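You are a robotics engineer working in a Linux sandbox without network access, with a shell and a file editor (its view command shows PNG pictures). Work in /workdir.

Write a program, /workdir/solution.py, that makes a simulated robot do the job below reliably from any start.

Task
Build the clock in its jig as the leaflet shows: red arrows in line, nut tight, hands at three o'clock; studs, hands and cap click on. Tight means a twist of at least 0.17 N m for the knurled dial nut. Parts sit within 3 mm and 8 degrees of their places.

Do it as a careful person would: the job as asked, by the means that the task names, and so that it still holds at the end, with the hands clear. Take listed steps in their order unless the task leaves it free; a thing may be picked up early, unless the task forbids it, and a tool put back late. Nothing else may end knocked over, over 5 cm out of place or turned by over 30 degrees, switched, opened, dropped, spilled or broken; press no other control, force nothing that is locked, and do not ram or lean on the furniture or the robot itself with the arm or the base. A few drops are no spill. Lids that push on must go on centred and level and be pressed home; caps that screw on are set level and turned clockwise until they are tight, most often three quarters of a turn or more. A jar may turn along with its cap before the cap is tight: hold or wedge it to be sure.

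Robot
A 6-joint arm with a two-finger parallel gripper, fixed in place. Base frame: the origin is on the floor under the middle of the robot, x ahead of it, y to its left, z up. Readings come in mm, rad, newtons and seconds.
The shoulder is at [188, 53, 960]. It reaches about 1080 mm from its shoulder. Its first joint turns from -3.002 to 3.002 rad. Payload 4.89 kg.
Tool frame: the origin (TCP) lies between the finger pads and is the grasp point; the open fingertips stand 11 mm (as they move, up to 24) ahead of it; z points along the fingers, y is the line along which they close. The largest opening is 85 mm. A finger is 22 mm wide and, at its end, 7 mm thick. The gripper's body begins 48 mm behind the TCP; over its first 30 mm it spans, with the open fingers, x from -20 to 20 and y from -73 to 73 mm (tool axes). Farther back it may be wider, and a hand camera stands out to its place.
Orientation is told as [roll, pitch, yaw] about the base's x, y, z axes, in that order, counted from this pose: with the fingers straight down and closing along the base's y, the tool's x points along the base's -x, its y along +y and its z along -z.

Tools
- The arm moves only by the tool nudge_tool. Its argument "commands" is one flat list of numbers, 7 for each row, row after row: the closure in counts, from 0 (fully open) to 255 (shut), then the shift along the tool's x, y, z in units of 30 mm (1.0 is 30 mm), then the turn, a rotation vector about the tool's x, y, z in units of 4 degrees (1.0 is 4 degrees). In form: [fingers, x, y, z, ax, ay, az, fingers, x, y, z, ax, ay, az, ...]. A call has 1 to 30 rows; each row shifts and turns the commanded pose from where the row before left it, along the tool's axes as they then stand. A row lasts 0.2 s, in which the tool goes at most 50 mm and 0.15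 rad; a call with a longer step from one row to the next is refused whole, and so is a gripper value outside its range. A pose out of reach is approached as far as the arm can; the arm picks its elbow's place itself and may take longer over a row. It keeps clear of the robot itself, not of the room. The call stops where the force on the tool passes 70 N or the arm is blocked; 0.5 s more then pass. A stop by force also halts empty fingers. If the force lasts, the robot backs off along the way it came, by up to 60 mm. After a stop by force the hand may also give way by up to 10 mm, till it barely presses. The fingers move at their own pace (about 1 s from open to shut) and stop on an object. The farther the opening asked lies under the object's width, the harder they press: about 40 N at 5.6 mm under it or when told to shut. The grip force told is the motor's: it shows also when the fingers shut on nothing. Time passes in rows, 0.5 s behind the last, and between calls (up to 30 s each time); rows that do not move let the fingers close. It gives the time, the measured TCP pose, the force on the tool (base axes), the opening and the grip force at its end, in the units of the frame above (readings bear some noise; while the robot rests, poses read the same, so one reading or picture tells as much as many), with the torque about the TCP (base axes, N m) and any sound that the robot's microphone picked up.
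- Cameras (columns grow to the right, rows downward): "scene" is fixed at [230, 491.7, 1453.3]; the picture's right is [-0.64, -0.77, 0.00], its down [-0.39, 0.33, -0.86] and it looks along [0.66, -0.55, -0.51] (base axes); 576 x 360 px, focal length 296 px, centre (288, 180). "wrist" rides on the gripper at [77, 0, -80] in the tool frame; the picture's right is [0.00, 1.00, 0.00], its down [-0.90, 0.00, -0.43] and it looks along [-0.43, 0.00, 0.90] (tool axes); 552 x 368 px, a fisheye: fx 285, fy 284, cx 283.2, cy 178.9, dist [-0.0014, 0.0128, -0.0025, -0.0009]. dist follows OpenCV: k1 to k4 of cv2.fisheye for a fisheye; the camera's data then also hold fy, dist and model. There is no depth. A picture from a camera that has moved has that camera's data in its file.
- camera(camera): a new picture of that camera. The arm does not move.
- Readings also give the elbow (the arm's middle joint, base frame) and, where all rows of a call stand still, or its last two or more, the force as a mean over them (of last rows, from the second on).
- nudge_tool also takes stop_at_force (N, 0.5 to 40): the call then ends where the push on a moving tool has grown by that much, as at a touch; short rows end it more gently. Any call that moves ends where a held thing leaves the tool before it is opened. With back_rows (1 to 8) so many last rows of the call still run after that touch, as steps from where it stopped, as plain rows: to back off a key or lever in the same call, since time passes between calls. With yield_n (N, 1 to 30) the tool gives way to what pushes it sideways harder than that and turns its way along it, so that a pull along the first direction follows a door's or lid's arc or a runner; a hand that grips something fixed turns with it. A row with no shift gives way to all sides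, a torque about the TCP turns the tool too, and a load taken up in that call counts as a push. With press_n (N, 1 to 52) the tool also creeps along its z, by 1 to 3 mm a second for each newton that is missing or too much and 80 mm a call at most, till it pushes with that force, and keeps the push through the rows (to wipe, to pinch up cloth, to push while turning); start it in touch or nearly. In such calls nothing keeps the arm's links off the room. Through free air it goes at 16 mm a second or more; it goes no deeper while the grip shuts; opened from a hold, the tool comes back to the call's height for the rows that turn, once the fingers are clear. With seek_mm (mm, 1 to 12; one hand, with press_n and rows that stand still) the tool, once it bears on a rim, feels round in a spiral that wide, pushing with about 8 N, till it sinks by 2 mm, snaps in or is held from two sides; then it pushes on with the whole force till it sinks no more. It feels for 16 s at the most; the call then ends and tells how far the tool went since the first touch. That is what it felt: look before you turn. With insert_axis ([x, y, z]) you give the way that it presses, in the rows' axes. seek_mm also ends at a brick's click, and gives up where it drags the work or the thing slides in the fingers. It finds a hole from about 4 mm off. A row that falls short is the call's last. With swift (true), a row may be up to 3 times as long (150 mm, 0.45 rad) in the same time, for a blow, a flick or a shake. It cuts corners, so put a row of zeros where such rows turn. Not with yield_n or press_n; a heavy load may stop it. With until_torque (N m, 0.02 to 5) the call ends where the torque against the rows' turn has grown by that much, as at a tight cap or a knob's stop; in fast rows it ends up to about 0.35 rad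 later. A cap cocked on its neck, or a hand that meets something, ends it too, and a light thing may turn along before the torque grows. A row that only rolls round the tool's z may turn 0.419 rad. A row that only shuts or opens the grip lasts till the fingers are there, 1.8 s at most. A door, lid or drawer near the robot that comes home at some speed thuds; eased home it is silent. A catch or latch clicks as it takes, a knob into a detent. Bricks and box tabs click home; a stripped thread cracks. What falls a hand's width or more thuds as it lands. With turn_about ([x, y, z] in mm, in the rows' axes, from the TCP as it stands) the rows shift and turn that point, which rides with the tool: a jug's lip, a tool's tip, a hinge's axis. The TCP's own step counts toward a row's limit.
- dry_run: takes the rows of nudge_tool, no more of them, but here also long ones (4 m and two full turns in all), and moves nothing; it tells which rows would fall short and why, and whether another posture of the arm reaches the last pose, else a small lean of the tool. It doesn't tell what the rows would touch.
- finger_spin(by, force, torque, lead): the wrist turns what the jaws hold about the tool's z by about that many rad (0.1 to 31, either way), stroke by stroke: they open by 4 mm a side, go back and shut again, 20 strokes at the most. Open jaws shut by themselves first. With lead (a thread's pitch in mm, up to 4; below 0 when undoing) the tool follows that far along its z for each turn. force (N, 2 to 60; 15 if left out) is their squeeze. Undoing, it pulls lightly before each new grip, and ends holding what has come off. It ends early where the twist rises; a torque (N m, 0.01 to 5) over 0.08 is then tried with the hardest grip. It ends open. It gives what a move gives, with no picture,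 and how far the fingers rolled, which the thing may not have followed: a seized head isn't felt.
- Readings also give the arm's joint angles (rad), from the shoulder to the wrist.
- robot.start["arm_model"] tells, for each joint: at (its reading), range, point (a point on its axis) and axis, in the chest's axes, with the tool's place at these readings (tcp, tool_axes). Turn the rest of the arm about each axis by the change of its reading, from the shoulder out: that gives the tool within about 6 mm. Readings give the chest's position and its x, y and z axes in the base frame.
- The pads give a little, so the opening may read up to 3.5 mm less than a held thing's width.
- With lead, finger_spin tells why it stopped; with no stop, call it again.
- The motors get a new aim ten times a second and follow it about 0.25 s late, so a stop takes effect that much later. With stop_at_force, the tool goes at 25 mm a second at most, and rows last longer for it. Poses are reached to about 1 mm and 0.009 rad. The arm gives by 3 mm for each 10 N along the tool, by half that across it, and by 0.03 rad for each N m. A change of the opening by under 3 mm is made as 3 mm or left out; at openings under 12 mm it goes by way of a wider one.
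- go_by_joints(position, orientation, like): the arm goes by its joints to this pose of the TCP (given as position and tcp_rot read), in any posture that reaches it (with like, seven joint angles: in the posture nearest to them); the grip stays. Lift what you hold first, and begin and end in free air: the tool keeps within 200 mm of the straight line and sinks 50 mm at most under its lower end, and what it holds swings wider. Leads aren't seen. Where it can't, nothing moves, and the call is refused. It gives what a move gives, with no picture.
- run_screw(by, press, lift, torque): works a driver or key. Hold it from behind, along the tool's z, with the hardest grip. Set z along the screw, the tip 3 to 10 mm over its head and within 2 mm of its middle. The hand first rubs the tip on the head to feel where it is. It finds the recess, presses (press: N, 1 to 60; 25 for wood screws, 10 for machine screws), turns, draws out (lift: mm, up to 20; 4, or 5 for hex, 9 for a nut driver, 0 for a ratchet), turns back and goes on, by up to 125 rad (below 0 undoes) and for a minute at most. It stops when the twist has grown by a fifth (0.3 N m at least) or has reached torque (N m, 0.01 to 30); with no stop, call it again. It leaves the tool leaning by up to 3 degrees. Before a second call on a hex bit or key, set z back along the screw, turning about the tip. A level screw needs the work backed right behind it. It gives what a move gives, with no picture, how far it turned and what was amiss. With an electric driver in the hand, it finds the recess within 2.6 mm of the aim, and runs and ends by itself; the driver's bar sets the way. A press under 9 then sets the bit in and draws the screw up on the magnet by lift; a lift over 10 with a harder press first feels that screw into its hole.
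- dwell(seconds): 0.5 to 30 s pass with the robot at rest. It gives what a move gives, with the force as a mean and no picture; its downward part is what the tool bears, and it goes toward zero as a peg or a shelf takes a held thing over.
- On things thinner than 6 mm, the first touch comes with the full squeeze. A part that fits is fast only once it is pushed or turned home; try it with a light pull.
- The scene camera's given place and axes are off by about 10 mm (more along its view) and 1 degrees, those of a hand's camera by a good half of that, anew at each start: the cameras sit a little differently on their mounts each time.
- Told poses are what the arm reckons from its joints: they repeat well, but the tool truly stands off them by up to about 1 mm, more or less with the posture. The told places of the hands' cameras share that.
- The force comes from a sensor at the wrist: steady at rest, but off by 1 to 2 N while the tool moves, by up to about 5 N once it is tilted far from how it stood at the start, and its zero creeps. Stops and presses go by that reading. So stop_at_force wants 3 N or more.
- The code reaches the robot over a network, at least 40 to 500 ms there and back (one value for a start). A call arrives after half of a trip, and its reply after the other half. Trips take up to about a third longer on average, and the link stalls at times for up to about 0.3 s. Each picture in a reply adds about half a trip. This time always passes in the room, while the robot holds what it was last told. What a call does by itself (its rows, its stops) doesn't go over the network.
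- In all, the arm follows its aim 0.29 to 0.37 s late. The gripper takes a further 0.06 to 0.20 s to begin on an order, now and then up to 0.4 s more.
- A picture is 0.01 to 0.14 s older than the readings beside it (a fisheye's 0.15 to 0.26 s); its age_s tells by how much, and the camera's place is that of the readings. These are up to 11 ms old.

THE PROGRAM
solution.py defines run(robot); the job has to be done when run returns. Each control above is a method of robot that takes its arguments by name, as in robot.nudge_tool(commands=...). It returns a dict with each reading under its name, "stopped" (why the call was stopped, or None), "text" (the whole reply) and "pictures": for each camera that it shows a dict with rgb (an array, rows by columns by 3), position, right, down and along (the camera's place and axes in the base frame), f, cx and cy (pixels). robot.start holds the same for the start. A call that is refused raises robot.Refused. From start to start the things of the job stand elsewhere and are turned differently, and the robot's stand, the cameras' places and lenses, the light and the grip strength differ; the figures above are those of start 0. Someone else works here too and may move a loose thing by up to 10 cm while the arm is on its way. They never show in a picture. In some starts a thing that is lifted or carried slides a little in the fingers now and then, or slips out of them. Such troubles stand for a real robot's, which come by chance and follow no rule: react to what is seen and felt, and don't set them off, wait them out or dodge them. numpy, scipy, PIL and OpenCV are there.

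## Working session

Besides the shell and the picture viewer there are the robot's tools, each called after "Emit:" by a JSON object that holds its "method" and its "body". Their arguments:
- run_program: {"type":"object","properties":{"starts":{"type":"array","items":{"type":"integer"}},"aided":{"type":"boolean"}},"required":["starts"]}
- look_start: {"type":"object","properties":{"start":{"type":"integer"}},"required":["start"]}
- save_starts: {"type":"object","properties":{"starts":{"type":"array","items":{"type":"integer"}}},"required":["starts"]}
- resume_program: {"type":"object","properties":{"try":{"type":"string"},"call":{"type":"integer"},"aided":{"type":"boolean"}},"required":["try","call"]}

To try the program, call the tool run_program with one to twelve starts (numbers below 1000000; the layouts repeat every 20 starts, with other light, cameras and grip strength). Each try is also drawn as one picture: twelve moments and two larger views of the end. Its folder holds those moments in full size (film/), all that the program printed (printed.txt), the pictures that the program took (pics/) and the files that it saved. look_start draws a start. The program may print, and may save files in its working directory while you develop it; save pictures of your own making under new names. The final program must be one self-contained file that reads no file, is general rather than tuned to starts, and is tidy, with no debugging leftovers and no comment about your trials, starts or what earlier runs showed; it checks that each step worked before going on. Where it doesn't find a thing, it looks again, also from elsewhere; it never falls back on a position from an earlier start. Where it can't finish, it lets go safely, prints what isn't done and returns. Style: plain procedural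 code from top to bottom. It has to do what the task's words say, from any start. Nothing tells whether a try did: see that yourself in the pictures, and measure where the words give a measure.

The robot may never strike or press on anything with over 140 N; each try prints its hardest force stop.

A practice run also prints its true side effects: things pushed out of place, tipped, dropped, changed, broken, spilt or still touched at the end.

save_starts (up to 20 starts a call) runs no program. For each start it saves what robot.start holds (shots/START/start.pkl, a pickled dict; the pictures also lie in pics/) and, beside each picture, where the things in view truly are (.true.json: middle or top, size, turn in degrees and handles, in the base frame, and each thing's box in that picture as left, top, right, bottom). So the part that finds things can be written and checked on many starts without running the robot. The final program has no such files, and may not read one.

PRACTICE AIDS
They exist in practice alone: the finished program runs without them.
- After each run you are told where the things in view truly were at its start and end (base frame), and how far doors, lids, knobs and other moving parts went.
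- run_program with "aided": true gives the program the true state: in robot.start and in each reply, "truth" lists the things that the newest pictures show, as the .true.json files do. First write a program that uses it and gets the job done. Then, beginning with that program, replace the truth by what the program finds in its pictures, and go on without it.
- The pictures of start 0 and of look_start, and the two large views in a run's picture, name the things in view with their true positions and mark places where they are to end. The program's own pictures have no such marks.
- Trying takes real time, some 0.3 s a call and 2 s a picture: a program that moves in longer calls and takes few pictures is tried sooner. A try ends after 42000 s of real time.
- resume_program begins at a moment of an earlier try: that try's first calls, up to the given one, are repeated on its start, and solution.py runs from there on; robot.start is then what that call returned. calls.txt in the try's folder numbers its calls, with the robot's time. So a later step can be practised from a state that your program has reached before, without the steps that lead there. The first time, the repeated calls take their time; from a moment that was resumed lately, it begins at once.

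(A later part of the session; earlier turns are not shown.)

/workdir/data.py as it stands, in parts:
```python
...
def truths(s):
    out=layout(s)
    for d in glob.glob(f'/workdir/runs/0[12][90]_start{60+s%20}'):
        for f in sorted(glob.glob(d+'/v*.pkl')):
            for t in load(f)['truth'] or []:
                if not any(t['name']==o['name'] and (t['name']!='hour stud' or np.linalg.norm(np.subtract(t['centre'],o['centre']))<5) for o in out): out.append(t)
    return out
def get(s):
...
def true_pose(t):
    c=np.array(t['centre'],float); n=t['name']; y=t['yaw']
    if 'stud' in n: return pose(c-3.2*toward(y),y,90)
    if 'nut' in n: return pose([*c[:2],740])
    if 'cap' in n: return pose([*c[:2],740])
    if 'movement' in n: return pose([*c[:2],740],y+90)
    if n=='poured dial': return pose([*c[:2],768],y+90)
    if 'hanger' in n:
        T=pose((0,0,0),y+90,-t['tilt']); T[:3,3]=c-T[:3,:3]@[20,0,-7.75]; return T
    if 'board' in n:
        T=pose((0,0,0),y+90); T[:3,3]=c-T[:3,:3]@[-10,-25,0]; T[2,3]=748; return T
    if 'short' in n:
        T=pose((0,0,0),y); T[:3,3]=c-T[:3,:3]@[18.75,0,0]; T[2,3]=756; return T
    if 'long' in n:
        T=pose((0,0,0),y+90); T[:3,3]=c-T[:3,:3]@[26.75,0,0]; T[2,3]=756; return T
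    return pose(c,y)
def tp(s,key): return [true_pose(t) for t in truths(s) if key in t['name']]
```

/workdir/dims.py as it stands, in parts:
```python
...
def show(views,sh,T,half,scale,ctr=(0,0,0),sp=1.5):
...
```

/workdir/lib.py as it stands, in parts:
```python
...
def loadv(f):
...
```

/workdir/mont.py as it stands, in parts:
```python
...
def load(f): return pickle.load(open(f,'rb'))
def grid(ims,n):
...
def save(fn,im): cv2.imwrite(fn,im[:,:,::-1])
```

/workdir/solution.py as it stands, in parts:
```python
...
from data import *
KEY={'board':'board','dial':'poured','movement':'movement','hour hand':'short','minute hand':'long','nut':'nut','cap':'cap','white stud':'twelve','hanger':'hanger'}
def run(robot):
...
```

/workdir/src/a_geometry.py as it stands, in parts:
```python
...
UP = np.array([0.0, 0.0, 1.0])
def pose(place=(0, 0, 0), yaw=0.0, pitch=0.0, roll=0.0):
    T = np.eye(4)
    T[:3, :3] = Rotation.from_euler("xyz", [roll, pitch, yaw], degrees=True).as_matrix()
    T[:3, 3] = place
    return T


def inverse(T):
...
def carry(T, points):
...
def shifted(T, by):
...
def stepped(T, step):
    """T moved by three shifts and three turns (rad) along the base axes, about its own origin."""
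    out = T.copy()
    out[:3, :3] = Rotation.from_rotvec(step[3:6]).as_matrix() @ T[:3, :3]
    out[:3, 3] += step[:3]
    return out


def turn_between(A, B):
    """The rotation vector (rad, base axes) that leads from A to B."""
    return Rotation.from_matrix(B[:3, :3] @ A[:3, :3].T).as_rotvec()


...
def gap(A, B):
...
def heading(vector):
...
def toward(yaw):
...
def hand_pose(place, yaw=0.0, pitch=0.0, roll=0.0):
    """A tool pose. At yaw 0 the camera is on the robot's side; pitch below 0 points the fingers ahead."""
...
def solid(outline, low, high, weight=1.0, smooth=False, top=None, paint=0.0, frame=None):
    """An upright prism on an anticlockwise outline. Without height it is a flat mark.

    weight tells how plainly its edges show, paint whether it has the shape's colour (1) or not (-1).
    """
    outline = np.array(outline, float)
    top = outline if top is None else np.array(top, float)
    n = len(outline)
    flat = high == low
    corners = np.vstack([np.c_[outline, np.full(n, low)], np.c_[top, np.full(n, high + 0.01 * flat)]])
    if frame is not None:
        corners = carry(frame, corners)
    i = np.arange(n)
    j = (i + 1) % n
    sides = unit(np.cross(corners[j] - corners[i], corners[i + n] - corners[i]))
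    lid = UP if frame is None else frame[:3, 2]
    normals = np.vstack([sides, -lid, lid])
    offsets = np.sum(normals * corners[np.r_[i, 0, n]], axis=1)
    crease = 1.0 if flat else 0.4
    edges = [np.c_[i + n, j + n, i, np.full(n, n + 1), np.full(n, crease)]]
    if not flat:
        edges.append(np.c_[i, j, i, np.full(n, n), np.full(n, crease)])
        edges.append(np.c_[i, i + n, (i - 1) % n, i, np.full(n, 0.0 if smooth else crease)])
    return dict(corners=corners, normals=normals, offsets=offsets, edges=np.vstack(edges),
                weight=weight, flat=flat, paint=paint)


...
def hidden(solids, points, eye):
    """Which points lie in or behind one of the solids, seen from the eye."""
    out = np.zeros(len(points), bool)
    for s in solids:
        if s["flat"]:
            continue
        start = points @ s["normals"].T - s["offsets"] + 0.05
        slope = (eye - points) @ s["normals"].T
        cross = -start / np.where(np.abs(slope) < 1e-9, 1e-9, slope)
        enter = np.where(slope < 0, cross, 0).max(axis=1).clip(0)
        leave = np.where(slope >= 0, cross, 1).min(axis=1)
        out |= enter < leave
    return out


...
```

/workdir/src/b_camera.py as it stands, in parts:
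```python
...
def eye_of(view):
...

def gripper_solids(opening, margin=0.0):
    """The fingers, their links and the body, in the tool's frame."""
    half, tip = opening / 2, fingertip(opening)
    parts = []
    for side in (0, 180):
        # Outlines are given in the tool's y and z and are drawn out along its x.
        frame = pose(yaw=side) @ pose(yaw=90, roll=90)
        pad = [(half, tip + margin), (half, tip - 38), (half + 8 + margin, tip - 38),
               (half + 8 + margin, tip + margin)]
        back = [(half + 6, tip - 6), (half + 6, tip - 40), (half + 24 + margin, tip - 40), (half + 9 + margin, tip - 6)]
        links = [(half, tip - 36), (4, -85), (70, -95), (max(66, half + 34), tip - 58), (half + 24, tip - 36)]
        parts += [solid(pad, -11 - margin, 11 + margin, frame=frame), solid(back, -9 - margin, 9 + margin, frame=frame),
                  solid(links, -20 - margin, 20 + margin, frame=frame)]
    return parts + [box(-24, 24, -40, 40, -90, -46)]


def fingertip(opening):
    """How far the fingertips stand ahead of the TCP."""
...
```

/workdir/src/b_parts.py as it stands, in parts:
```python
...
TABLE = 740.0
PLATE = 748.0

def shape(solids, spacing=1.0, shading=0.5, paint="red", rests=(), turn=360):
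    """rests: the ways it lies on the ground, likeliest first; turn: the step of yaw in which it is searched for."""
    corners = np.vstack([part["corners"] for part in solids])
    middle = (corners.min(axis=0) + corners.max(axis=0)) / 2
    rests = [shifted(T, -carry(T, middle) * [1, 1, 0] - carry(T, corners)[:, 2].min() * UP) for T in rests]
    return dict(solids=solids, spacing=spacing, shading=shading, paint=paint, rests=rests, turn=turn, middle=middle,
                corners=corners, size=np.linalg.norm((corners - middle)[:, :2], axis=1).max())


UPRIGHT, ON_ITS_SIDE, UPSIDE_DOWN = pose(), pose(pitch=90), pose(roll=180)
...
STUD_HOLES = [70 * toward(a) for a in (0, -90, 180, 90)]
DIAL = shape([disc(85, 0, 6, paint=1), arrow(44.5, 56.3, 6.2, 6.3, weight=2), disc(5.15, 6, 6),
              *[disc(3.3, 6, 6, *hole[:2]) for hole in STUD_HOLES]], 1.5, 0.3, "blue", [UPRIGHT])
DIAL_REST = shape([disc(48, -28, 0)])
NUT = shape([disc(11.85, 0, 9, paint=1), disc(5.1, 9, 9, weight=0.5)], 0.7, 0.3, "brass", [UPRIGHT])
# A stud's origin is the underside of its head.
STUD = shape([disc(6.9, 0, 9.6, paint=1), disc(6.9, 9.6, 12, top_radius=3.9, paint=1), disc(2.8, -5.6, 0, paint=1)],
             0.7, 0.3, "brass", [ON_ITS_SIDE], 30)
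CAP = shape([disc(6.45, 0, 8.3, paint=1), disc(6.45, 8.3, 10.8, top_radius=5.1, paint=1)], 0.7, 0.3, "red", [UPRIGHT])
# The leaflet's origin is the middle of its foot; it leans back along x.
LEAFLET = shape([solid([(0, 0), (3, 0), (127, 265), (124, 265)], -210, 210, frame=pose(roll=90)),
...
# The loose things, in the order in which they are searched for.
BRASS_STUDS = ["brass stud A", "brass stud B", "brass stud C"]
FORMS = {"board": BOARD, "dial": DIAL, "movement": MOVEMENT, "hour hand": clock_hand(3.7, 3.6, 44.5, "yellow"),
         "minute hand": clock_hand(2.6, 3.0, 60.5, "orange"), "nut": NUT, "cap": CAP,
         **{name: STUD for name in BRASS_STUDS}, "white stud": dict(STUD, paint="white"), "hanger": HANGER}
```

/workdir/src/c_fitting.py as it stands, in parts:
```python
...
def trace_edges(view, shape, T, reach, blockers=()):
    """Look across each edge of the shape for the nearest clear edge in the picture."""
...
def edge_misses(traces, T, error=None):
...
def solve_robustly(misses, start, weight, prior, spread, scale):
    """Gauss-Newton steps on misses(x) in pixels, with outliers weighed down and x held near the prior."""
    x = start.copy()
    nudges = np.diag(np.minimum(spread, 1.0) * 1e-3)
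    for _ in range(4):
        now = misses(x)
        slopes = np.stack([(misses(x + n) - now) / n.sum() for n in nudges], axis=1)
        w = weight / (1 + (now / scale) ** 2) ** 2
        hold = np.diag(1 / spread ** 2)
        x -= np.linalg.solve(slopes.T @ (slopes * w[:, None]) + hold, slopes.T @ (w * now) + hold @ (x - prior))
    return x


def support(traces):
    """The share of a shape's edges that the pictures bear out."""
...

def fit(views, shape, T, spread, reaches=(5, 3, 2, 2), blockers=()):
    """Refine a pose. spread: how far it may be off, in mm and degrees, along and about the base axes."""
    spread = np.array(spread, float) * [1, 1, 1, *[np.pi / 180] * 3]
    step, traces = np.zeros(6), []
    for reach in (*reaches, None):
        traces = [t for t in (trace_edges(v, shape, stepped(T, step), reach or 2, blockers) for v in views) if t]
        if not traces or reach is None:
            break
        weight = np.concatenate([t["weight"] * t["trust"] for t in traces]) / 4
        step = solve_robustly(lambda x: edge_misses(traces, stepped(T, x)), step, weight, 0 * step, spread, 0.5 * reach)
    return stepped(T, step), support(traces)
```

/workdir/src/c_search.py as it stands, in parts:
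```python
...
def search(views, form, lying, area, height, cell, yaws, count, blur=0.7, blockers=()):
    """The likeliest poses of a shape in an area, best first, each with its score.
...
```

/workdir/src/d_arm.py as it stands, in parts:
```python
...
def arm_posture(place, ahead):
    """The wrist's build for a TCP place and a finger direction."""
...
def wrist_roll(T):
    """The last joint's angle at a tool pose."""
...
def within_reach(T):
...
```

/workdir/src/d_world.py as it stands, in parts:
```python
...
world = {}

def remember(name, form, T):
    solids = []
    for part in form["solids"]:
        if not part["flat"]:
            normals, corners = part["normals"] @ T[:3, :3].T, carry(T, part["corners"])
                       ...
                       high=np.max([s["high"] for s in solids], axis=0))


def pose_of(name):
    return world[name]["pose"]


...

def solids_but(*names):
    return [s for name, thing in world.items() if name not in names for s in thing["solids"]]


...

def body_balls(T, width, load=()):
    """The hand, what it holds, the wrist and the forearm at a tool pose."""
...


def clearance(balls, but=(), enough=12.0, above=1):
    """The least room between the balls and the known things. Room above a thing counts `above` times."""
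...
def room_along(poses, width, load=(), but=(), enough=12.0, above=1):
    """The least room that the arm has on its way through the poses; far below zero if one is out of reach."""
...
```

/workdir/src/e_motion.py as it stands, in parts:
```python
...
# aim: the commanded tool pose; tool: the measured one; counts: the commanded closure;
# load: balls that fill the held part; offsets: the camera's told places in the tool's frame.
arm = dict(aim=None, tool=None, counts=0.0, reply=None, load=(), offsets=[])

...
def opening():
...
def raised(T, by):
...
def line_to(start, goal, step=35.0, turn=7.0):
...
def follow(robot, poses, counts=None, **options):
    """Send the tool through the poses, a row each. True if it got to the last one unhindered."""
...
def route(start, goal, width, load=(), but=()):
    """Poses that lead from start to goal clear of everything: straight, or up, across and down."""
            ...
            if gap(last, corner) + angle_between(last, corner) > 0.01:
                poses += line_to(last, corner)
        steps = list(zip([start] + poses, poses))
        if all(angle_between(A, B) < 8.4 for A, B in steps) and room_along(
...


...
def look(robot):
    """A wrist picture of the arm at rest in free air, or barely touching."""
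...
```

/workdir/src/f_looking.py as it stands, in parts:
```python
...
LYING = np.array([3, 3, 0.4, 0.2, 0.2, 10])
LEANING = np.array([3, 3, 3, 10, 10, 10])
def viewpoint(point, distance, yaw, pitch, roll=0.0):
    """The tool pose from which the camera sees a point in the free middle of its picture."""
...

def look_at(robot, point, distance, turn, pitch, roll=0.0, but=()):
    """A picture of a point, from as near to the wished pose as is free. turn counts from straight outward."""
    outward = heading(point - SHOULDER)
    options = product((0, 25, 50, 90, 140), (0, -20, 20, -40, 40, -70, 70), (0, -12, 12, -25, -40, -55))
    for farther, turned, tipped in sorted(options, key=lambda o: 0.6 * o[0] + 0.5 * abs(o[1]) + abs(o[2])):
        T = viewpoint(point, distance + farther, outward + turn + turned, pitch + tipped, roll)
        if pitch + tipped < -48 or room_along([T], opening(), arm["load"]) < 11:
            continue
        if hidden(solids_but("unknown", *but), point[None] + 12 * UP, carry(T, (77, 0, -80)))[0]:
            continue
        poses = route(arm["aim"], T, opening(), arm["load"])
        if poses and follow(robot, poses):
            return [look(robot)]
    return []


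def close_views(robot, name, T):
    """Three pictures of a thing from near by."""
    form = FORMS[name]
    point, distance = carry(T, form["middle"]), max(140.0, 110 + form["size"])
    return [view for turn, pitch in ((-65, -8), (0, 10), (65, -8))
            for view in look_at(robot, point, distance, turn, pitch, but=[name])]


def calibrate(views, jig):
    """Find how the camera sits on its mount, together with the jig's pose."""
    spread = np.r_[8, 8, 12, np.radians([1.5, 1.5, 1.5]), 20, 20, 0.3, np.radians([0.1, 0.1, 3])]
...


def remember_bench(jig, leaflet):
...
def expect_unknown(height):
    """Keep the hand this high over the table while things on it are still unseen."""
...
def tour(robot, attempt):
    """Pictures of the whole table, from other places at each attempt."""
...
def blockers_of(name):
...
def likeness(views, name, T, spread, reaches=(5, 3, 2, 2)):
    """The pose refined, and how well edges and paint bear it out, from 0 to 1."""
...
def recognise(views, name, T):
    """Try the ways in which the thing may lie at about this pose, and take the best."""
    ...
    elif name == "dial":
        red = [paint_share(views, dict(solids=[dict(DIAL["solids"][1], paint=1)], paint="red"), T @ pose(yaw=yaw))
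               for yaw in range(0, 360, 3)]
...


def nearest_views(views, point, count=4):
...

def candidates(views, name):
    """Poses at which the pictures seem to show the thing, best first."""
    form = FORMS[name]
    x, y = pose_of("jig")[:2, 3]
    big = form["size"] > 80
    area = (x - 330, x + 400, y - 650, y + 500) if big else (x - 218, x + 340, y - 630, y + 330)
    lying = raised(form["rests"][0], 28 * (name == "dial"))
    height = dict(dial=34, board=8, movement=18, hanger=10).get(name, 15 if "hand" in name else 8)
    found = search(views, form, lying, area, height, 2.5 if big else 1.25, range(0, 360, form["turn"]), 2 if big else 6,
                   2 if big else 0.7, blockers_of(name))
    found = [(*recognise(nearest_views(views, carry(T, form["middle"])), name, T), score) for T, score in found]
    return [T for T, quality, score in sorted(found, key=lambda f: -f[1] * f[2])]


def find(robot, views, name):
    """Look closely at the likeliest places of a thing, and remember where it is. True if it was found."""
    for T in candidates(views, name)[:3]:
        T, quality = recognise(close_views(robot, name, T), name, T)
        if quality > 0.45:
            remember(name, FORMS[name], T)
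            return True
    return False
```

```bash
cd /workdir && sed -i "s/if 'nut' in n: return/if 'dial nut' in n: return/" data.py && sed -i "s/'nut':'nut'/'nut':'dial nut'/" solution.py && cat >> data.py <<'E'
KEY={'board':'board','dial':'poured','movement':'movement','hour hand':'short','minute hand':'long','nut':'dial nut','cap':'cap','white stud':'twelve','hanger':'hanger'}
def cases(pattern):
    for d in sorted(glob.glob('/workdir/runs/'+pattern)):
        st=load(d+'/state.pkl'); s=int(d.split('start')[-1]); mount[:]=st['mount']; cast[:]=st['cast']; world.clear()
        for k,T in st['world'].items():
            if k!='unknown': remember(k,dict(FORMS,jig=JIG,room=ROOM,leaflet=LEAFLET)[k],T)
        for name,T0,T1,q,calls in st['out']:
            yield s,name,T0,T1,q,[loadv(glob.glob(f'{d}/v{c:04d}*')[0]) for c in calls]
E
cat > t2.py <<'E'
from data import *
o=[]
for s,name,T0,T1,q,C in cases('021_*'):
    if 'stud' in name and (s==82 or (s,name) in[(93,'white stud'),(99,'brass stud A'),(87,'brass stud C')]) or name=='hanger' and s in (87,93):
        ims=show(C,FORMS[name],T1,*((30,3) if 'stud' in name else (90,1)),FORMS[name]['middle']); ims+=[0*ims[0]]*(3-len(ims))
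        cv2.putText(ims[0],f'{s} {name[-6:]} {q:.2f}',(2,14),0,.5,(0,255,0)); o+=ims
save('v/a.png',grid(o,9))
E
python t2.py
```

```text
(no output)
```

View /workdir/v/a.png

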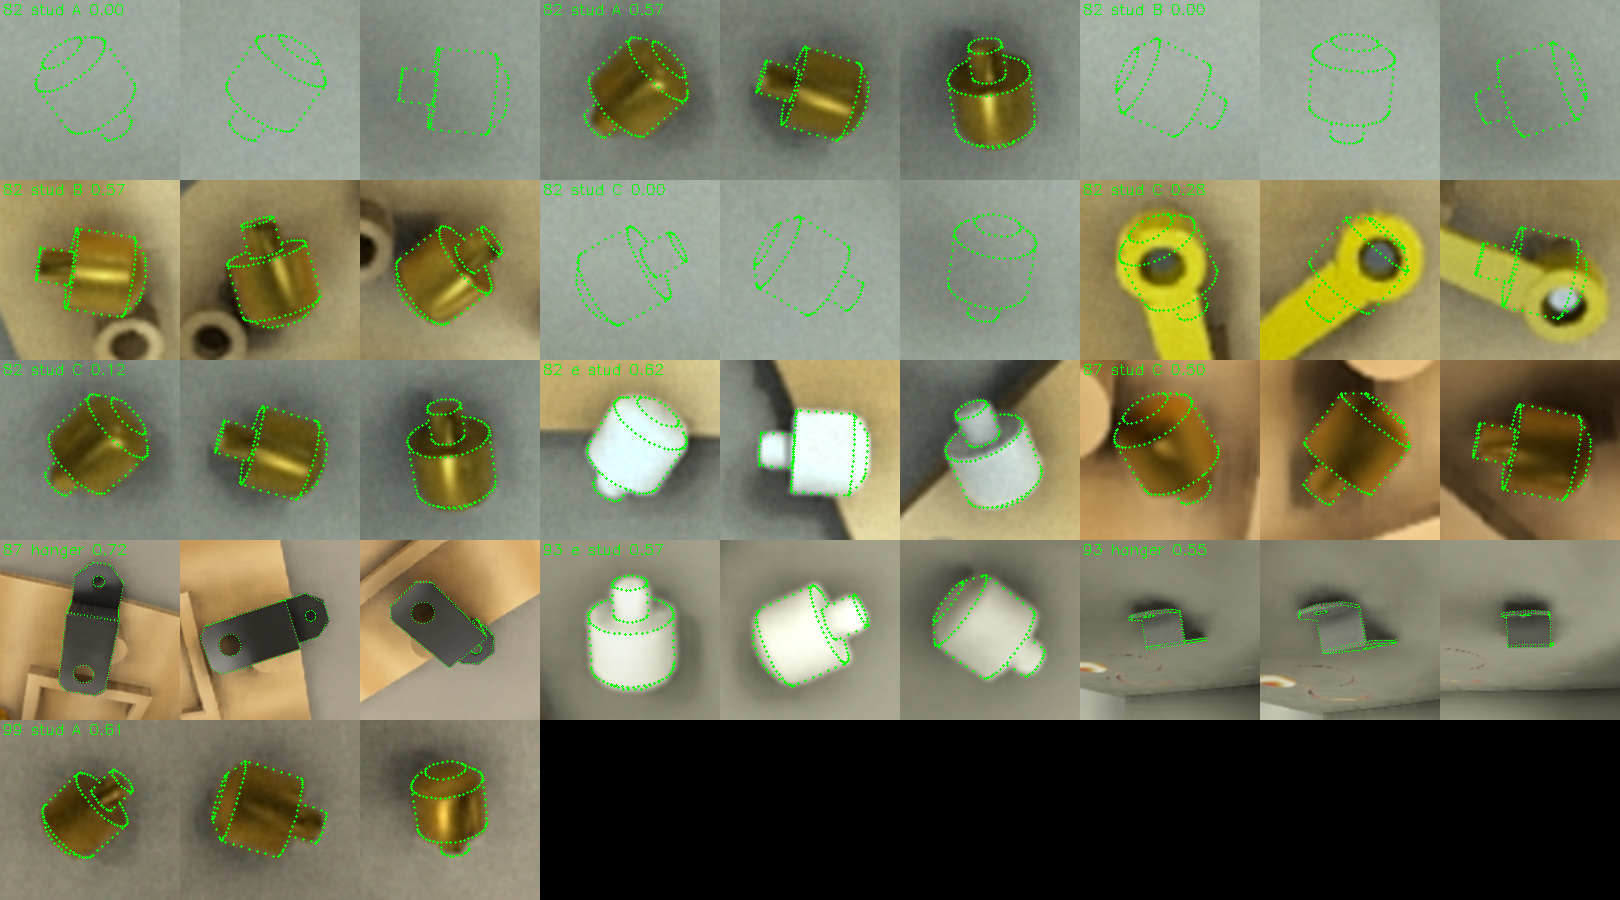

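```bash
cd /workdir
python - <<'E'
s=open('src/b_parts.py').read()
s=s.replace('''def shape(solids, spacing=1.0, shading=0.5, paint="red", rests=(), turn=360):
    """rests: the ways it lies on the ground, likeliest first; turn: the step of yaw in which it is searched for."""''','''def shape(solids, spacing=1.0, shading=0.5, paint="red", rests=(), turn=360, turned=False):
    """rests: how it lies on the ground; turn: the step of yaw in a search; turned: it is alike all round its z."""''')
s=s.replace("turn=turn, middle=middle,\n                corners=corners,","turn=turn, turned=turned,\n                middle=middle, corners=corners,")
s=s.replace('"brass", [UPRIGHT])','"brass", [UPRIGHT], turned=True)').replace('[ON_ITS_SIDE], 30)','[ON_ITS_SIDE], 30, turned=True)')
s=s.replace('top_radius=5.1, paint=1)], 0.7, 0.3, "red", [UPRIGHT])','top_radius=5.1, paint=1)],\n            0.7, 0.3, "red", [UPRIGHT], turned=True)')
open('src/b_parts.py','w').write(s)

s=open('src/c_fitting.py').read()
a=s.index('def fit(')
s=s[:a]+'''def fit(views, shape, T, spread, reaches=(5, 3, 2, 2), blockers=(), axes=np.eye(3)):
    """Refine a pose. spread: how far it may be off, in mm and degrees, along and about the axes."""
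    def moved(x):
        turn = axes @ x[3:]
        return stepped(T, np.r_[axes @ x[:3], turn - shape["turned"] * (turn @ T[:3, 2]) * T[:3, 2]])

    spread = np.array(spread, float) * [1, 1, 1, *[np.pi / 180] * 3]
    step, traces = np.zeros(6), []
    for reach in (*reaches, None):
        traces = [t for t in (trace_edges(v, shape, moved(step), reach or 2, blockers) for v in views) if t]
        if not traces or reach is None:
            break
        weight = np.concatenate([t["weight"] * t["trust"] for t in traces]) / 4
        step = solve_robustly(lambda x: edge_misses(traces, moved(x)), step, weight, 0 * step, spread, 0.5 * reach)
    return moved(step), support(traces)
'''
s=s.replace("for _ in range(4):\n        now","for _ in range(3):\n        now")
open('src/c_fitting.py','w').write(s)

s=open('src/d_world.py').read()
a=s.index('def remember('); b=s.index('def pose_of')
s=s[:a]+'''def placed(form, T):
    """A shape's solids at a pose."""
    solids = []
    for part in form["solids"]:
        if not part["flat"]:
            normals, corners = part["normals"] @ T[:3, :3].T, carry(T, part["corners"])
            solids.append(dict(normals=normals, offsets=part["offsets"] + normals @ T[:3, 3], flat=False,
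                               low=corners.min(axis=0), high=corners.max(axis=0)))
    return solids


def remember(name, form, T):
    solids = placed(form, T)
    world[name] = dict(form=form, pose=T, solids=solids, low=np.min([s["low"] for s in solids], axis=0),
                       high=np.max([s["high"] for s in solids], axis=0))


'''+s[b:]
s=s.replace('''def solids_but(''','''def middle_of(name):
    return carry(pose_of(name), world[name]["form"]["middle"])


def solids_but(''')
s=s.replace('''def body_balls(''','''def filling(form, T):
    """Small balls that fill a shape at a pose."""
    step = max(4.0, form["size"] / 7)
    sides = [np.linspace(a, b, int((b - a) / step) + 2) for a, b in zip(form["corners"].min(axis=0), form["corners"].max(axis=0))]
    grid = np.array(list(product(*sides)))
    depth = np.min([(grid @ s["normals"].T - s["offsets"]).max(axis=1) for s in form["solids"]], axis=0)
    return np.c_[carry(T, grid), np.ones(len(grid))][depth < step / 2]


def body_balls(''')
open('src/d_world.py','w').write(s)

s=open('src/a_geometry.py').read()
s=s.replace('''    for s in solids:
        if s["flat"]:
            continue
        start =''','''    low, high = np.vstack([points, eye]).min(axis=0), np.vstack([points, eye]).max(axis=0)
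    for s in solids:
        if s["flat"] or (s["low"] > high).any() or (s["high"] < low).any():
            continue
        start =''')
s=s.replace("weight=weight, flat=flat, paint=paint)","low=corners.min(axis=0), high=corners.max(axis=0), weight=weight, flat=flat, paint=paint)")
s=s.replace('''def turn_between(''','''def turned_about(point, axis, angle):
    """The motion that turns things about an axis through a point."""
    return stepped(pose(point), np.r_[0, 0, 0, np.radians(angle) * np.asarray(axis)]) @ pose(-np.asarray(point))


def turn_between(''')
s=s.replace('''    T = np.eye(4)
    T[:3, :3] = Rotation.from_euler("xyz", [roll, pitch, yaw], degrees=True).as_matrix()
''','''    T = np.eye(4)
    if yaw or pitch or roll:
        T[:3, :3] = Rotation.from_euler("xyz", [roll, pitch, yaw], degrees=True).as_matrix()
''')
s=s.replace("out[:3, :3] = Rotation.from_rotvec(step[3:6]).as_matrix() @ T[:3, :3]","out[:3, :3] = cv2.Rodrigues(np.array(step[3:6], float))[0] @ T[:3, :3]")
open('src/a_geometry.py','w').write(s)

s=open('src/b_camera.py').read()
s=s.replace("def gripper_solids(","@lru_cache(maxsize=64)\ndef gripper_solids(")
open('src/b_camera.py','w').write(s)

s=open('src/e_motion.py').read()
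s=s.replace('''                poses += line_to(last, corner)
''','''                poses += line_to(last, corner) + [corner] * 2
''')
s=s.replace("# load: balls that fill the held part; offsets","# held: the name of the held part, grip: its pose in the tool's frame, load: balls that fill it;\n# offsets")
s=s.replace("reply=None, load=()","reply=None, held=None, grip=None, load=()")
open('src/e_motion.py','w').write(s)

s=open('src/f_looking.py').read()
a=s.index('def look_at('); b=s.index('def calibrate(')
s=s[:a]+'''def look_at(robot, point, distance, turn, pitch, roll=0.0, but=()):
    """A picture of a point, from as near to the wished pose as is free. turn counts from straight outward."""
    outward = heading(point - SHOULDER)
    options = product((0, 25, 50, 90, 140), (0, -20, 20, -40, 40, -70, 70), (0, 12, -12, 25, 38, 50))
    for farther, turned, lean in sorted(options, key=lambda o: 0.6 * o[0] + 0.5 * abs(o[1]) + abs(o[2])):
        T = viewpoint(point, distance + farther, outward + turn + turned, pitch, roll)
        T = turned_about(point, toward(outward - 90), lean) @ T
        if T[2, 2] > -0.6 or room_along([T], opening(), arm["load"]) < 11:
            continue
        if hidden(solids_but("unknown", *but), point[None] + 12 * UP, carry(T, (77, 0, -80)))[0]:
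            continue
        poses = route(arm["aim"], T, opening(), arm["load"])
        if poses and follow(robot, poses):
            return [look(robot)]
    return []


def close_views(robot, name, T, turns=(-110, 0, 110)):
    """Pictures of a thing from near by."""
    form = FORMS[name]
    point, distance = carry(T, form["middle"]), max(145.0, 110 + form["size"])
    turns = sorted(turns, reverse=bool(wrist_roll(arm["aim"]) < 0))
    return [view for turn in turns for view in look_at(robot, point, distance, turn, -4, but=[name])]


'''+s[b:]
a=s.index('def candidates(')
s=s[:a]+'''def candidates(views, name):
    """Poses at which the pictures seem to show the thing, best first."""
    form = FORMS[name]
    x, y = pose_of("jig")[:2, 3]
    big = form["size"] > 80
    area = (x - 330, x + 400, y - 650, y + 500) if big else (x - 218, x + 340, y - 630, y + 330)
    lying = raised(form["rests"][0], 28 * (name == "dial"))
    height = dict(dial=34, board=8, movement=18, hanger=10).get(name, 15 if "hand" in name else 8)
    found = search(views, form, lying, area, height, 2.5 if big else 1.25, range(0, 360, form["turn"]), 2 if big else 6,
                   2 if big else 0.7, blockers_of(name))
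    merit = [score * (0.3 + likeness(nearest_views(views, carry(T, form["middle"])), name, T, LEANING, (5, 3))[1])
             for T, score in found]
    return [found[i][0] for i in np.argsort(merit)[::-1]]


def identify(robot, name, T):
    """Look closely at a place, and remember the thing if it is there."""
    T, quality = recognise(close_views(robot, name, T), name, T)
    if quality > 0.42:
        remember(name, FORMS[name], T)
        if name == "dial" and T[2, 3] > TABLE + 26 and gap(T, pose_of("jig")) > 100:
            remember("dial rest", DIAL_REST, T)
    return quality > 0.42


def seen_in_place(views, name):
    """False if the pictures show the place where a thing was, without the thing."""
    showing = [view for view in nearest_views(views, middle_of(name))
               if not hidden(blockers_of(name), middle_of(name)[None] + 7 * UP, eye_of(view))[0]]
    return not showing or likeness(showing, name, pose_of(name), LYING / 2, (3, 2))[1] > 0.28


def take_stock(robot, loose, views):
    """Make sure of where the loose things are; what these pictures don't show is sought all over the table."""
    for attempt in range(4):
        for name in loose:
            if name in world and not seen_in_place(views, name):
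                del world[name]
        for name in loose:
            missing = [other for other in loose if other not in world and FORMS[other] is FORMS[name]]
            if name in missing[:1]:
                expect_unknown(30 if "movement" in world and "dial" in world else 60)
                for T in candidates(views, name)[:len(missing) + 1]:
                    if missing and identify(robot, missing[0], T):
                        missing.pop(0)
        if all(name in world for name in loose) or attempt == 3:
            break
        views = tour(robot, attempt)
    world.pop("unknown", None)
'''
s=s.replace('''dict(solids=[dict(DIAL["solids"][1], paint=1)], paint="red")''','''shape([dict(DIAL["solids"][1], paint=1)])''')
open('src/f_looking.py','w').write(s)
E
cat > src/g_grasps.py <<'E'
# ---------------------------------------------------------------- choosing grasps
# A grasp holds the tool's pose in the part's frame, the part's width between the pads,
# the opening on the way in and out, and a cost that is weighed against millimetres of room.

AMPLE_ROOM = 4.0
LEANS = (0, -15, 15, -30, 30, -45, 45)


def pinch(point, width, spin, lean, aside=0.0):
    """A tool pose whose pads close on the upright through a point, with their lowest corner at its height."""
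    T = hand_pose((0, 0, 0), spin, lean)
    side = 1 if lean <= 0 else -1
    corner = point - side * toward(spin) * (11 * (1 - abs(lean) / 45) + aside)
    return shifted(T, corner - carry(T, (11 * side, 0, fingertip(width))))


def grasp_variants(tool, width, cost, exact=True):
    """The grasp with a wide opening, and with narrow ones for cramped places."""
    return [dict(tool=tool @ pose((0, off, 0)), width=width, open=width + margin, cost=cost + extra, exact=exact, off=off)
            for margin, off, extra in ((10, 0, 0), (6, 0, 0.3), (7, 2, 0.6), (7, -2, 0.6))]


def exact_grasps(name):
    """Grasps in which a part's pose is sure enough to fit it."""
    if name == "movement":
        ways = [(pinch((0, 0, floor), 55.2, spin, lean), 55.2, abs(lean) / 20)
                for spin, lean, floor in product((0, 90, 180, 270), LEANS, (7.5, 2))]
    elif name == "hanger":
        ways = [(pinch((x, 0, floor), 24, spin, lean), 24, abs(lean) / 40 + abs(x - 20) / 20 + (floor + 5.5) / 4)
                for spin, lean, x, floor in product((0, 180), LEANS, (20, 26, 12, 4, -2), (-5.5, -3))]
    elif "stud" in name:
        ways = [(pinch((6.3 - 22 * np.sin(np.radians(slope)), 0, -0.3), 13.8, 180, 90 - slope, 11 * (1 - slope / 45)),
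                 13.8, abs(slope - 15) / 10) for slope in (15, 18, 11)]
    elif "hand" in name:
        ways = [(pinch((0, 0, 1.3), 13.2, spin + skew, lean), 13.2, abs(lean) / 20 + abs(skew) / 12)
                for spin, skew, lean in product((0, 180), (0, -10, 10), LEANS)]
    else:
        width = 23.7 if name == "nut" else 12.9
        ways = [(pinch((0, 0, 1.3), width, spin, lean, aside), width, abs(lean) / 15 + abs(aside) / 8)
                for spin, lean, aside in product(range(0, 360, 20), LEANS, (0, -6, 6)) if lean == 0 or aside == 0]
    return [grasp for way in ways for grasp in grasp_variants(*way)]


def rough_grasps(name):
    """Grasps of a small part as it lies, from any side: good enough to put it somewhere else."""
    T = pose_of(name)
    corners, centre = carry(T, FORMS[name]["corners"]), carry(T, (0, 0, 5))
    grasps = []
    for skew, lean, aside, floor in product(range(0, 360, 15), LEANS, (0, -6, 6), (1, 4)):
        spin = heading(T[:3, 2]) + skew
        across = toward(spin + 90)
        span = (corners - centre) @ across
        point = centre + across * (span.max() + span.min()) / 2
        point[2] = corners[:, 2].min() + floor
        if lean == 0 or (aside == 0 and floor == 1):
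            cost = 0.3 + abs(lean) / 30 + abs(aside) / 12 + floor / 5 + 0.8 * bool(skew % 90) + 0.3 * bool(skew % 180)
            grasps += grasp_variants(inverse(T) @ pinch(point, np.ptp(span), spin, lean, aside), np.ptp(span), cost, False)
    return grasps


def room_to_pick(name, T, grasp):
    tool = T @ grasp["tool"]
    room = room_along([raised(tool, z) for z in (1, 8, 20, 45)], grasp["open"], enough=AMPLE_ROOM, above=3)
    if room > -5:
        shut = raised(tool @ pose((0, -grasp["off"], 0)), 1)
        room = min(room, room_along([shut], grasp["width"], but=[name], enough=AMPLE_ROOM, above=3))
    return room


def room_to_place(name, tool, width):
    poses = [raised(tool, z) for z in (1, 12, 35, 70)]
    return room_along(poses, width + 6, but=[name], enough=AMPLE_ROOM, above=3)


def best_goal(name, grip, width, goals):
    """The pose among the goals to which a part in this grip is best brought, with the room there and the merit."""
    best = (None, -1000.0, -1000.0)
    options = [(cost + abs(wrist_roll(goal @ inverse(grip))) / 400, goal) for goal, cost in goals]
    for cost, goal in sorted(options, key=lambda option: option[0]):
        if AMPLE_ROOM - cost < best[2]:
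            break
        room = room_to_place(name, goal @ inverse(grip), width)
        if room - cost > best[2]:
            best = (goal, room, room - cost)
    return best


def best_grasp(name, grasps, goals):
    """The grasp that leaves the most room both where the part lies and at one of the goals, and that room."""
    T = pose_of(name)
    best, best_room, best_merit = None, -1000.0, -4.0
    options = [(grasp["cost"] + abs(wrist_roll(T @ grasp["tool"])) / 400, grasp) for grasp in grasps]
    for cost, grasp in sorted(options, key=lambda option: option[0]):
        if AMPLE_ROOM - cost < best_merit:
            break
        room = room_to_pick(name, T, grasp)
        if room - cost > best_merit and room > -1:
            room = min(room, best_goal(name, inverse(grasp["tool"] @ pose((0, -grasp["off"], 0))), grasp["width"], goals)[1])
            if room - cost > best_merit:
                best, best_room, best_merit = grasp, room, room - cost
    return best, best_room


def free_spots(name):
    """Places on the table where a part can lie with room all round, in easy reach and out of the work's way."""
    jig = pose_of("jig")
    spots = []
    for x, y in product(range(-170, 140, 20), range(-540, 480, 20)):
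        spot = carry(jig, (x, y, TABLE - PLATE))
        distance = np.linalg.norm((spot - SHOULDER)[:2])
        if np.hypot(x, y) > 150 and 400 < distance < 800:
            ring = np.c_[spot + 5 * UP, 0.0].reshape(1, 4) if False else np.array([[*spot[:2], TABLE + z, 0.0] for z in (4, 30)])
            room = clearance(ring, ("room", "unknown", name), 100) - FORMS[name]["size"]
            spots.append((max(0, 45 - room) / 5 + max(0, distance - 700) / 100 + 1.5 * (y > -100), spot))
    return spots


def parking_goals(name, lying, near):
    """Poses on free spots for a part that lies this way, with their costs."""
    spots = sorted(((cost + np.linalg.norm(spot - near) / 400, spot) for cost, spot in free_spots(name)), key=lambda s: s[0])
    chosen = []
    for cost, spot in spots:
        if len(chosen) < 3 and all(np.linalg.norm(spot - other) > 70 for _, other in chosen):
            chosen.append((cost, spot))
    return [(pose(spot, yaw) @ lying, cost - chosen[0][0]) for cost, spot in chosen for yaw in range(0, 360, 30)]


# The dial is pinched at its rim with the fingers one over the other. They come in sloping, so that
# the hand clears the table, and raise the rim until the dial lies along them.
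DIAL_SLOPE, DIAL_TILT, DIAL_DROP = 25.0, 7.0, 13.5


def tipped(T, bearing, point, angle):
    """The motion that raises the side of the dial at this bearing, about a point given from that side."""
    side = T @ pose(yaw=bearing)
    return turned_about(carry(side, point), -side[:3, 1], angle)


def rim_tool(bearing, flip):
    """The tool's pose in the dial's frame."""
    return pose(yaw=bearing) @ pose((89, 0, 3), pitch=-90) @ pose(yaw=90 * flip)


def dial_pick_pose(dial, bearing, flip, raised_by):
    level = tipped(dial, bearing, (75, 0, 3), DIAL_SLOPE - raised_by) @ dial @ rim_tool(bearing, flip)
    return tipped(dial, bearing, (-48, 0, 0), raised_by) @ level


def dial_over_seat(seat, bearing):
    return raised(tipped(seat, bearing, (0, 0, 0), DIAL_TILT) @ seat, DIAL_DROP)


def dial_release_poses(tool, seat, bearing):
    """The hand lets the rim down on the posts as it slopes again, and then draws back."""
    start, side = carry(tool, (0, 0, 16)), seat @ pose(yaw=bearing)
    way = carry(side, (77, 0, 3)) - start
    poses = [shifted(turned_about(start, -side[:3, 1], (DIAL_SLOPE - DIAL_TILT) * share) @ tool, way * share)
             for share in np.linspace(0.1, 1, 10)]
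    return poses + [poses[-1] @ pose((0, 0, -back)) for back in (8, 16, 24, 32, 40)]


def best_rim_grasp(dial, seat, but=()):
    """The bearing and the side of the camera that leave most room on the rest and on the jig, and that room."""
    options = []
    for bearing, flip in product(range(0, 360, 5), (1, -1)):
        picking = [dial_pick_pose(dial, bearing, flip, angle) for angle in (0, 12, DIAL_SLOPE)]
        start = picking[0] @ pose((0, 0, -40))
        holding = dial_over_seat(seat, bearing) @ rim_tool(bearing, flip)
        leaving = dial_release_poses(holding, seat, bearing)
        room = room_along([holding, raised(holding, 30), raised(holding, 70)], 8, but=["dial", *but], above=3)
        if room > -5:
            poses = picking + [start, raised(start, 50), raised(picking[-1], 60), raised(leaving[-1], 60)] + leaving[2::3]
            room = min(room, room_along(poses, 22, but=["dial", *but], above=3))
            askew = max(abs(T[:3, 2] @ arm_posture(T[:3, 3], T[:3, 2])["left"]) for T in (holding, start, picking[-1]))
            options.append((min(room, 6) + room / 20 - 2 * askew ** 4 - abs(wrist_roll(holding)) / 400, bearing, flip, room))
    return max(options, default=(0, 0, 1, -1000.0))[1:]


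def seats(name):
    """The poses in which a part belongs in the clock, with their costs."""
    jig = pose_of("jig")
    twelve = heading(jig[:3, 0])
    if name == "movement":
        return [(pose(jig[:3, 3], twelve), 0)]
    if "stud" in name:
        holes = [carry(pose_of("dial"), hole + 6 * UP) for hole in STUD_HOLES]
        taken = [middle_of(other) for other in BRASS_STUDS if other in world and other != name]
        free = [hole for hole in holes[1:] if all(np.linalg.norm(hole - stud) > 8 for stud in taken)]
        return [(pose(holes[0] if name == "white stud" else free[0], yaw), 0) for yaw in range(0, 360, 10)]
    height = {"hanger": 18, "dial": 20, "nut": 26, "hour hand": 38, "minute hand": 45, "cap": 52}[name]
    place = [*carry(pose_of("movement"), height * UP)[:2], jig[2, 3] + height]
    yaws = range(0, 360, 20) if FORMS[name]["turned"] else [twelve - 90 * (name == "hour hand")]
    return [(pose(place, yaw), 0) for yaw in yaws]


def release_height(name):
    """How far over its seat a part may be when the fingers or its own fit keep it from going lower."""
    return {"movement": 2.5, "hanger": 6.0, "nut": 5.7}.get(name, 1.0)
E
sed -i 's/ring = np.c_\[spot + 5 \* UP, 0.0\].reshape(1, 4) if False else np.array/ring = np.array/' src/g_grasps.py
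cat > t3.py <<'E'
from data import *
import sys
def setup(s):
    st,V=get(s); world.clear(); remember_bench(st['J'],st['L']); A=V['sur']+V['cal']
    for n in FORMS:
        Ts=tp(s,KEY.get(n,'hour stud')); remember(n,FORMS[n],Ts[BRASS_STUDS.index(n)] if n in BRASS_STUDS else Ts[0])
    for n in FORMS:
        if 'stud' in n or n=='hanger': remember(n,FORMS[n],recognise(nearest_views(A,middle_of(n)),n,pose_of(n))[0])
    remember('dial rest',DIAL_REST,pose_of('dial'))
def desc(T): return f'{np.degrees(np.arccos(-T[2,2])):.0f}'
for s in range(int(sys.argv[1]),int(sys.argv[2])):
    setup(s); t0=time.time(); out=f'{s}'
    def park(n):
        global out
        G=exact_grasps(n)+(rough_grasps(n) if 'stud' in n else [])
        goals=parking_goals(n,FORMS[n]['rests'][0],middle_of(n)); g,room=best_grasp(n,G,goals)
        out+=f' PARK {n[0]+n[-1]}:{room:.1f}'+(f"/{desc(pose_of(n)@g['tool'])}/c{g['cost']:.1f}" if g else '')
        remember(n,FORMS[n],goals[0][0] if not g else best_goal(n,inverse(g['tool']),g['width'],goals)[0])
    for n in ['hanger','nut','cap','white stud']+BRASS_STUDS:
        if np.linalg.norm((middle_of(n)-pose_of('jig')[:3,3])[:2])<105+FORMS[n]['size']: park(n)
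    for n in ['movement','hanger','dial','nut','white stud']+BRASS_STUDS+['hour hand','minute hand','cap']:
        S=seats(n)
        if n=='dial': b,f,room=best_rim_grasp(pose_of(n),S[0][0]); out+=f' |DIAL {b},{f}:{room:.1f}|'
        else:
            goals=[(raised(T,release_height(n)),c) for T,c in S]
            g,room=best_grasp(n,exact_grasps(n),goals)
            if room<1.5: out+=f' ({room:.1f})'; park(n); g,room=best_grasp(n,exact_grasps(n),goals)
            out+=f' {n[0]+n[-1]}:{room:.1f}'+(f"/{desc(pose_of(n)@g['tool'])}" if g else '')
        remember(n,FORMS[n],S[0][0])
    print(out,round(time.time()-t0,1),flush=True)
E
export OMP_NUM_THREADS=1 OPENBLAS_NUM_THREADS=1; python t3.py 60 70 > o1.txt 2>&1 & python t3.py 70 80 > o2.txt 2>&1; wait; cat o1.txt o2.txt
```

```text
/workdir/t3.py:10: RuntimeWarning: invalid value encountered in arccos
  def desc(T): return f'{np.degrees(np.arccos(-T[2,2])):.0f}'
60 PARK wd:4.0/0/c2.1 mt:4.0/0 hr:4.0/23 |DIAL 60,1:2.5| nt:2.4/0 wd:1.9/15 (-1000.0) PARK bA:4.0/30/c1.8 bA:1.9/15 bB:1.9/15 bC:1.9/15 hd:4.0/0 md:4.0/nan cp:1.7/0 2.4
61 PARK hr:4.0/23/c0.0 PARK bA:0.8/0/c2.1 mt:4.0/15 hr:4.0/23 |DIAL 55,1:2.9| nt:4.0/0 wd:1.9/15 bA:1.9/15 (-1000.0) PARK bB:4.0/0/c0.8 bB:1.9/15 bC:1.9/15 hd:4.0/0 md:4.0/0 cp:4.0/0 3.0
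62 PARK wd:4.0/0/c0.8 mt:4.0/0 hr:4.0/24 |DIAL 65,1:2.8| nt:4.0/0 wd:1.9/15 (-1000.0) PARK bA:3.6/0/c1.6 bA:4.0/15 bB:1.9/15 bC:1.9/15 hd:4.0/0 md:4.0/0 cp:4.0/0 1.1
63 mt:4.0/0 hr:4.0/38 |DIAL 230,-1:2.2| nt:3.9/0 wd:1.9/15 (-1000.0) PARK bA:4.0/0/c1.4 bA:1.9/15 bB:1.9/15 (-1000.0) PARK bC:4.0/0/c1.6 bC:4.0/15 hd:4.0/0 md:4.0/15 cp:4.0/0 0.9
64 mt:4.0/0 hr:4.0/23 |DIAL 155,1:2.4| nt:4.0/0 wd:4.0/15 bA:2.0/15 bB:1.9/15 bC:1.9/15 hd:4.0/0 md:4.0/nan cp:4.0/0 0.6
65 mt:4.0/0 hr:3.8/27 |DIAL 235,-1:3.8| nt:4.0/0 wd:4.0/15 bA:1.9/15 bB:1.9/15 bC:1.9/15 hd:4.0/0 md:4.0/0 cp:4.0/0 1.0
66 PARK wd:4.0/0/c0.8 PARK bA:4.0/0/c1.6 PARK bB:0.5/30/c2.6 mt:4.0/0 hr:2.1/5 |DIAL 160,-1:3.0| nt:4.0/0 wd:1.9/15 bA:4.0/15 bB:4.0/15 bC:1.9/15 hd:4.0/0 md:4.0/0 cp:4.0/0 5.1
67 PARK hr:3.5/20/c1.3 PARK bA:4.0/0/c1.3 PARK bB:1.2/30/c2.6 mt:4.0/0 hr:4.0/23 |DIAL 160,-1:4.4| nt:4.0/0 wd:1.9/15 bA:1.9/15 bB:4.0/15 (-1000.0) PARK bC:4.0/nan/c0.8 bC:1.9/15 hd:4.0/0 md:4.0/30 cp:4.0/0 4.7
68 PARK bB:4.0/0/c1.6 mt:4.0/0 hr:4.0/23 |DIAL 155,1:3.3| nt:4.0/0 wd:1.9/15 bA:1.9/15 bB:1.9/15 (-1000.0) PARK bC:4.0/nan/c0.8 bC:1.9/15 hd:4.0/0 md:4.0/nan cp:4.0/0 1.1
69 mt:4.0/0 hr:4.0/23 |DIAL 65,1:3.1| nt:4.0/0 wd:1.9/15 bA:3.9/15 bB:1.9/15 (-1000.0) PARK bC:4.0/0/c0.8 bC:1.9/15 hd:4.0/0 md:4.0/0 cp:4.0/0 0.7
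70 mt:4.0/0 hr:4.0/23 |DIAL 60,1:2.9| nt:4.0/0 wd:1.9/15 bA:1.9/15 bB:1.9/15 bC:1.9/15 hd:4.0/0 md:4.0/0 cp:4.0/0 0.7
71 PARK bC:4.0/0/c0.8 mt:4.0/0 hr:4.0/23 |DIAL 245,-1:-3.8| nt:4.0/0 wd:1.9/15 bA:3.4/15 (0.7) PARK bB:3.9/0/c0.8 bB:1.9/15 bC:1.9/15 hd:4.0/0 md:4.0/0 cp:4.0/0 0.8
72 PARK wd:4.0/0/c0.8 mt:4.0/0 hr:4.0/22 |DIAL 65,1:3.0| nt:4.0/0 wd:1.9/15 (1.1) PARK bA:3.8/0/c0.8 bA:1.9/15 bB:1.9/15 (-1000.0) PARK bC:4.0/0/c2.1 bC:1.9/15 hd:4.0/0 md:4.0/15 cp:3.7/0 1.3
73 PARK bA:4.0/0/c1.6 PARK bC:4.0/0/c2.1 mt:4.0/0 (-1000.0) PARK hr:-1000.0 hr:4.0/23 |DIAL 245,-1:-11.3| nt:4.0/0 (1.1) PARK wd:4.0/0/c0.8 wd:1.9/15 bA:1.9/15 bB:1.9/15 bC:4.0/15 hd:4.0/0 md:4.0/0 cp:4.0/0 1.5
74 PARK hr:4.0/24/c0.0 PARK wd:2.3/30/c2.6 PARK bA:4.0/0/c1.3 mt:4.0/0 hr:4.0/23 |DIAL 50,1:3.3| nt:4.0/0 wd:1.9/15 bA:1.9/15 bB:1.9/15 bC:1.9/15 hd:4.0/0 md:4.0/0 cp:4.0/0 3.2
75 mt:4.0/0 hr:4.0/23 |DIAL 160,-1:3.4| nt:4.0/0 wd:1.9/15 bA:1.9/15 (-1000.0) PARK bB:4.0/45/c3.1 bB:4.0/15 bC:1.9/15 hd:4.0/0 md:4.0/15 cp:4.0/0 0.9
76 PARK hr:4.0/19/c0.4 PARK bA:1.9/15/c0.0 PARK bC:3.4/0/c0.8 mt:4.0/0 hr:4.0/8 |DIAL 250,-1:0.7| nt:4.0/0 wd:1.9/15 bA:1.9/15 bB:4.0/15 bC:1.9/15 hd:4.0/0 md:4.0/0 cp:4.0/0 2.1
/workdir/t3.py:10: RuntimeWarning: invalid value encountered in arccos
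  def desc(T): return f'{np.degrees(np.arccos(-T[2,2])):.0f}'
77 PARK bC:4.0/0/c1.3 mt:4.0/0 hr:4.0/23 |DIAL 60,1:3.0| nt:4.0/0 (-1000.0) PARK wd:4.0/0/c0.8 wd:1.9/15 (-1000.0) PARK bA:4.0/nan/c0.8 bA:1.9/15 bB:1.9/15 bC:1.9/15 hd:4.0/0 md:4.0/0 cp:4.0/0 1.3
78 PARK bC:3.7/nan/c2.1 mt:4.0/0 hr:4.0/23 |DIAL 155,1:3.2| nt:4.0/0 wd:1.9/15 bA:1.9/15 (-1000.0) PARK bB:4.0/0/c0.8 bB:1.9/15 bC:1.9/15 hd:4.0/0 md:4.0/0 cp:4.0/0 1.9
79 mt:4.0/0 hr:4.0/23 |DIAL 45,1:3.3| nt:4.0/0 wd:4.0/15 bA:1.9/15 bB:3.9/15 (-1000.0) PARK bC:4.0/0/c0.8 bC:1.9/15 hd:4.0/0 md:4.0/0 cp:4.0/0 0.8
```

```bash
cd /workdir && sed -i '/^for s in range(int/,$d' t3.py && mv t3.py plan.py && cat > t3.py <<'E'
from plan import *
def why(poses,w):
    if not all(within_reach(T) for T in poses):
        T=[T for T in poses if not within_reach(T)][0]; p=arm_posture(T[:3,3],T[:3,2])
        return 'sing' if abs(T[:3,2]@p['left'])>=.96 else 'roll' if abs(wrist_roll(T))>=171 else 'far' if p['stretch']>500 else 'near'
    r={n:room_along(poses,w,but=[k for k in world if k!=n],above=3) for n in world if n!='dial'}; n=min(r,key=r.get)
    return f'{r[n]:.0f}{n[:4] if r[n]<2 else ""}'
for s in (71,73,76):
    setup(s); J=pose_of('jig'); remember('movement',MOVEMENT,J); [world.pop(n) for n in list(world) if 'stud' in n or n=='hanger']
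    D=pose_of('dial'); seat=seats('dial')[0][0]; print(s,pp(inverse(J)@D),pp(inverse(J)@pose_of('leaflet')),J[:2,3])
    for what in('pick','place'):
        out=what
        for b in range(20,340,10):
            r=[]
            for f in (1,-1):
                if what=='pick': P=[dial_pick_pose(D,b,f,a) for a in (0,12,25)]; r.append(why(P+[P[0]@pose((0,0,-40))],22))
                else: h=dial_over_seat(seat,b)@rim_tool(b,f); r.append(why([h,raised(h,70)]+dial_release_poses(h,seat,b)[4::3],14))
            out+=f' {b}:'+('/'.join(r) if r[0]!=r[1] else r[0])
        print(out)
E
python t3.py
```

```text
71 [ 72.86 231.59  18.94] [ -0.    0.  -12.1] [200.13 -97.22  -3.92] [ 0.9  3.5 -1.9] [ 659.45 -199.68]
pick 20:far 30:far 40:far 50:far 60:far 70:far 80:12 90:12 100:12 110:12 120:12/roll 130:12 140:-33room 150:-77room 160:-98room 170:-65room 180:-37room 190:-26room 200:-27room 210:-33room 220:-15room 230:12 240:roll/5 250:-8jig 260:-21move 270:-19move 280:-8jig 290:-8jig 300:-8jig 310:far 320:far 330:far
place 20:far 30:far 40:far 50:-2dial 60:-13dial 70:-16dial 80:sing 90:sing 100:sing 110:-141room 120:-118room 130:-78room 140:-39room 150:-7room 160:3 170:-5jig 180:-7jig 190:-5jig 200:sing 210:sing 220:sing 230:3 240:3 250:3 260:-5jig 270:-8boar 280:far 290:far 300:far 310:far 320:far 330:far
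73 [ 66.06 246.31  19.42] [-0.   0.1  1. ] [ 195.6  -100.22   -2.73] [0.1 1.1 4.4] [ 710.09 -199.35]
pick 20:far 30:far 40:far 50:far 60:far 70:far 80:12 90:12 100:12 110:12/roll 120:12 130:-46room 140:-82room 150:-84room 160:-53room 170:-29room 180:-19room 190:-22room 200:-31room 210:-19room 220:7 230:roll/12 240:roll/-1jig 250:-17jig 260:-8move 270:-7jig 280:-7jig 290:far 300:far 310:far 320:far 330:far
place 20:far 30:far 40:far 50:far 60:-12dial 70:-14dial 80:sing 90:sing 100:sing 110:-141room 120:-120room 130:-77room 140:-38room 150:-7room 160:3 170:-5jig 180:-7jig 190:-5jig 200:sing 210:sing 220:sing 230:3 240:3 250:0boar 260:-8boar 270:far 280:far 290:far 300:far 310:far 320:far 330:far
76 [ 94.   188.64  18.93] [-0.   0.1 40. ] [240.33 122.82  -1.98] [ 0.1  1.4 -0.1] [610.01 -49.61]
pick 20:far 30:far 40:12 50:12 60:12 70:12 80:12/roll 90:12 100:-45room 110:-83room 120:-102room 130:-88room 140:-65room 150:-50room 160:-54room 170:-55room 180:-34room 190:-15jig 200:roll/-33move 210:-24move 220:-12jig 230:-8jig 240:-8jig 250:1jig 260:-14leaf 270:far 280:far 290:far 300:far 310:far 320:far 330:far
place 20:far 30:far 40:-55leaf 50:-16leaf 60:-30dial 70:-29dial 80:-14dial 90:sing 100:sing 110:sing 120:-131room 130:-108room 140:-62room 150:-10room 160:near 170:near 180:near 190:near 200:sing 210:sing 220:sing 230:3 240:3 250:3 260:-5jig 270:-7jig 280:-5jig 290:3 300:2boar 310:2boar 320:far 330:far
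```

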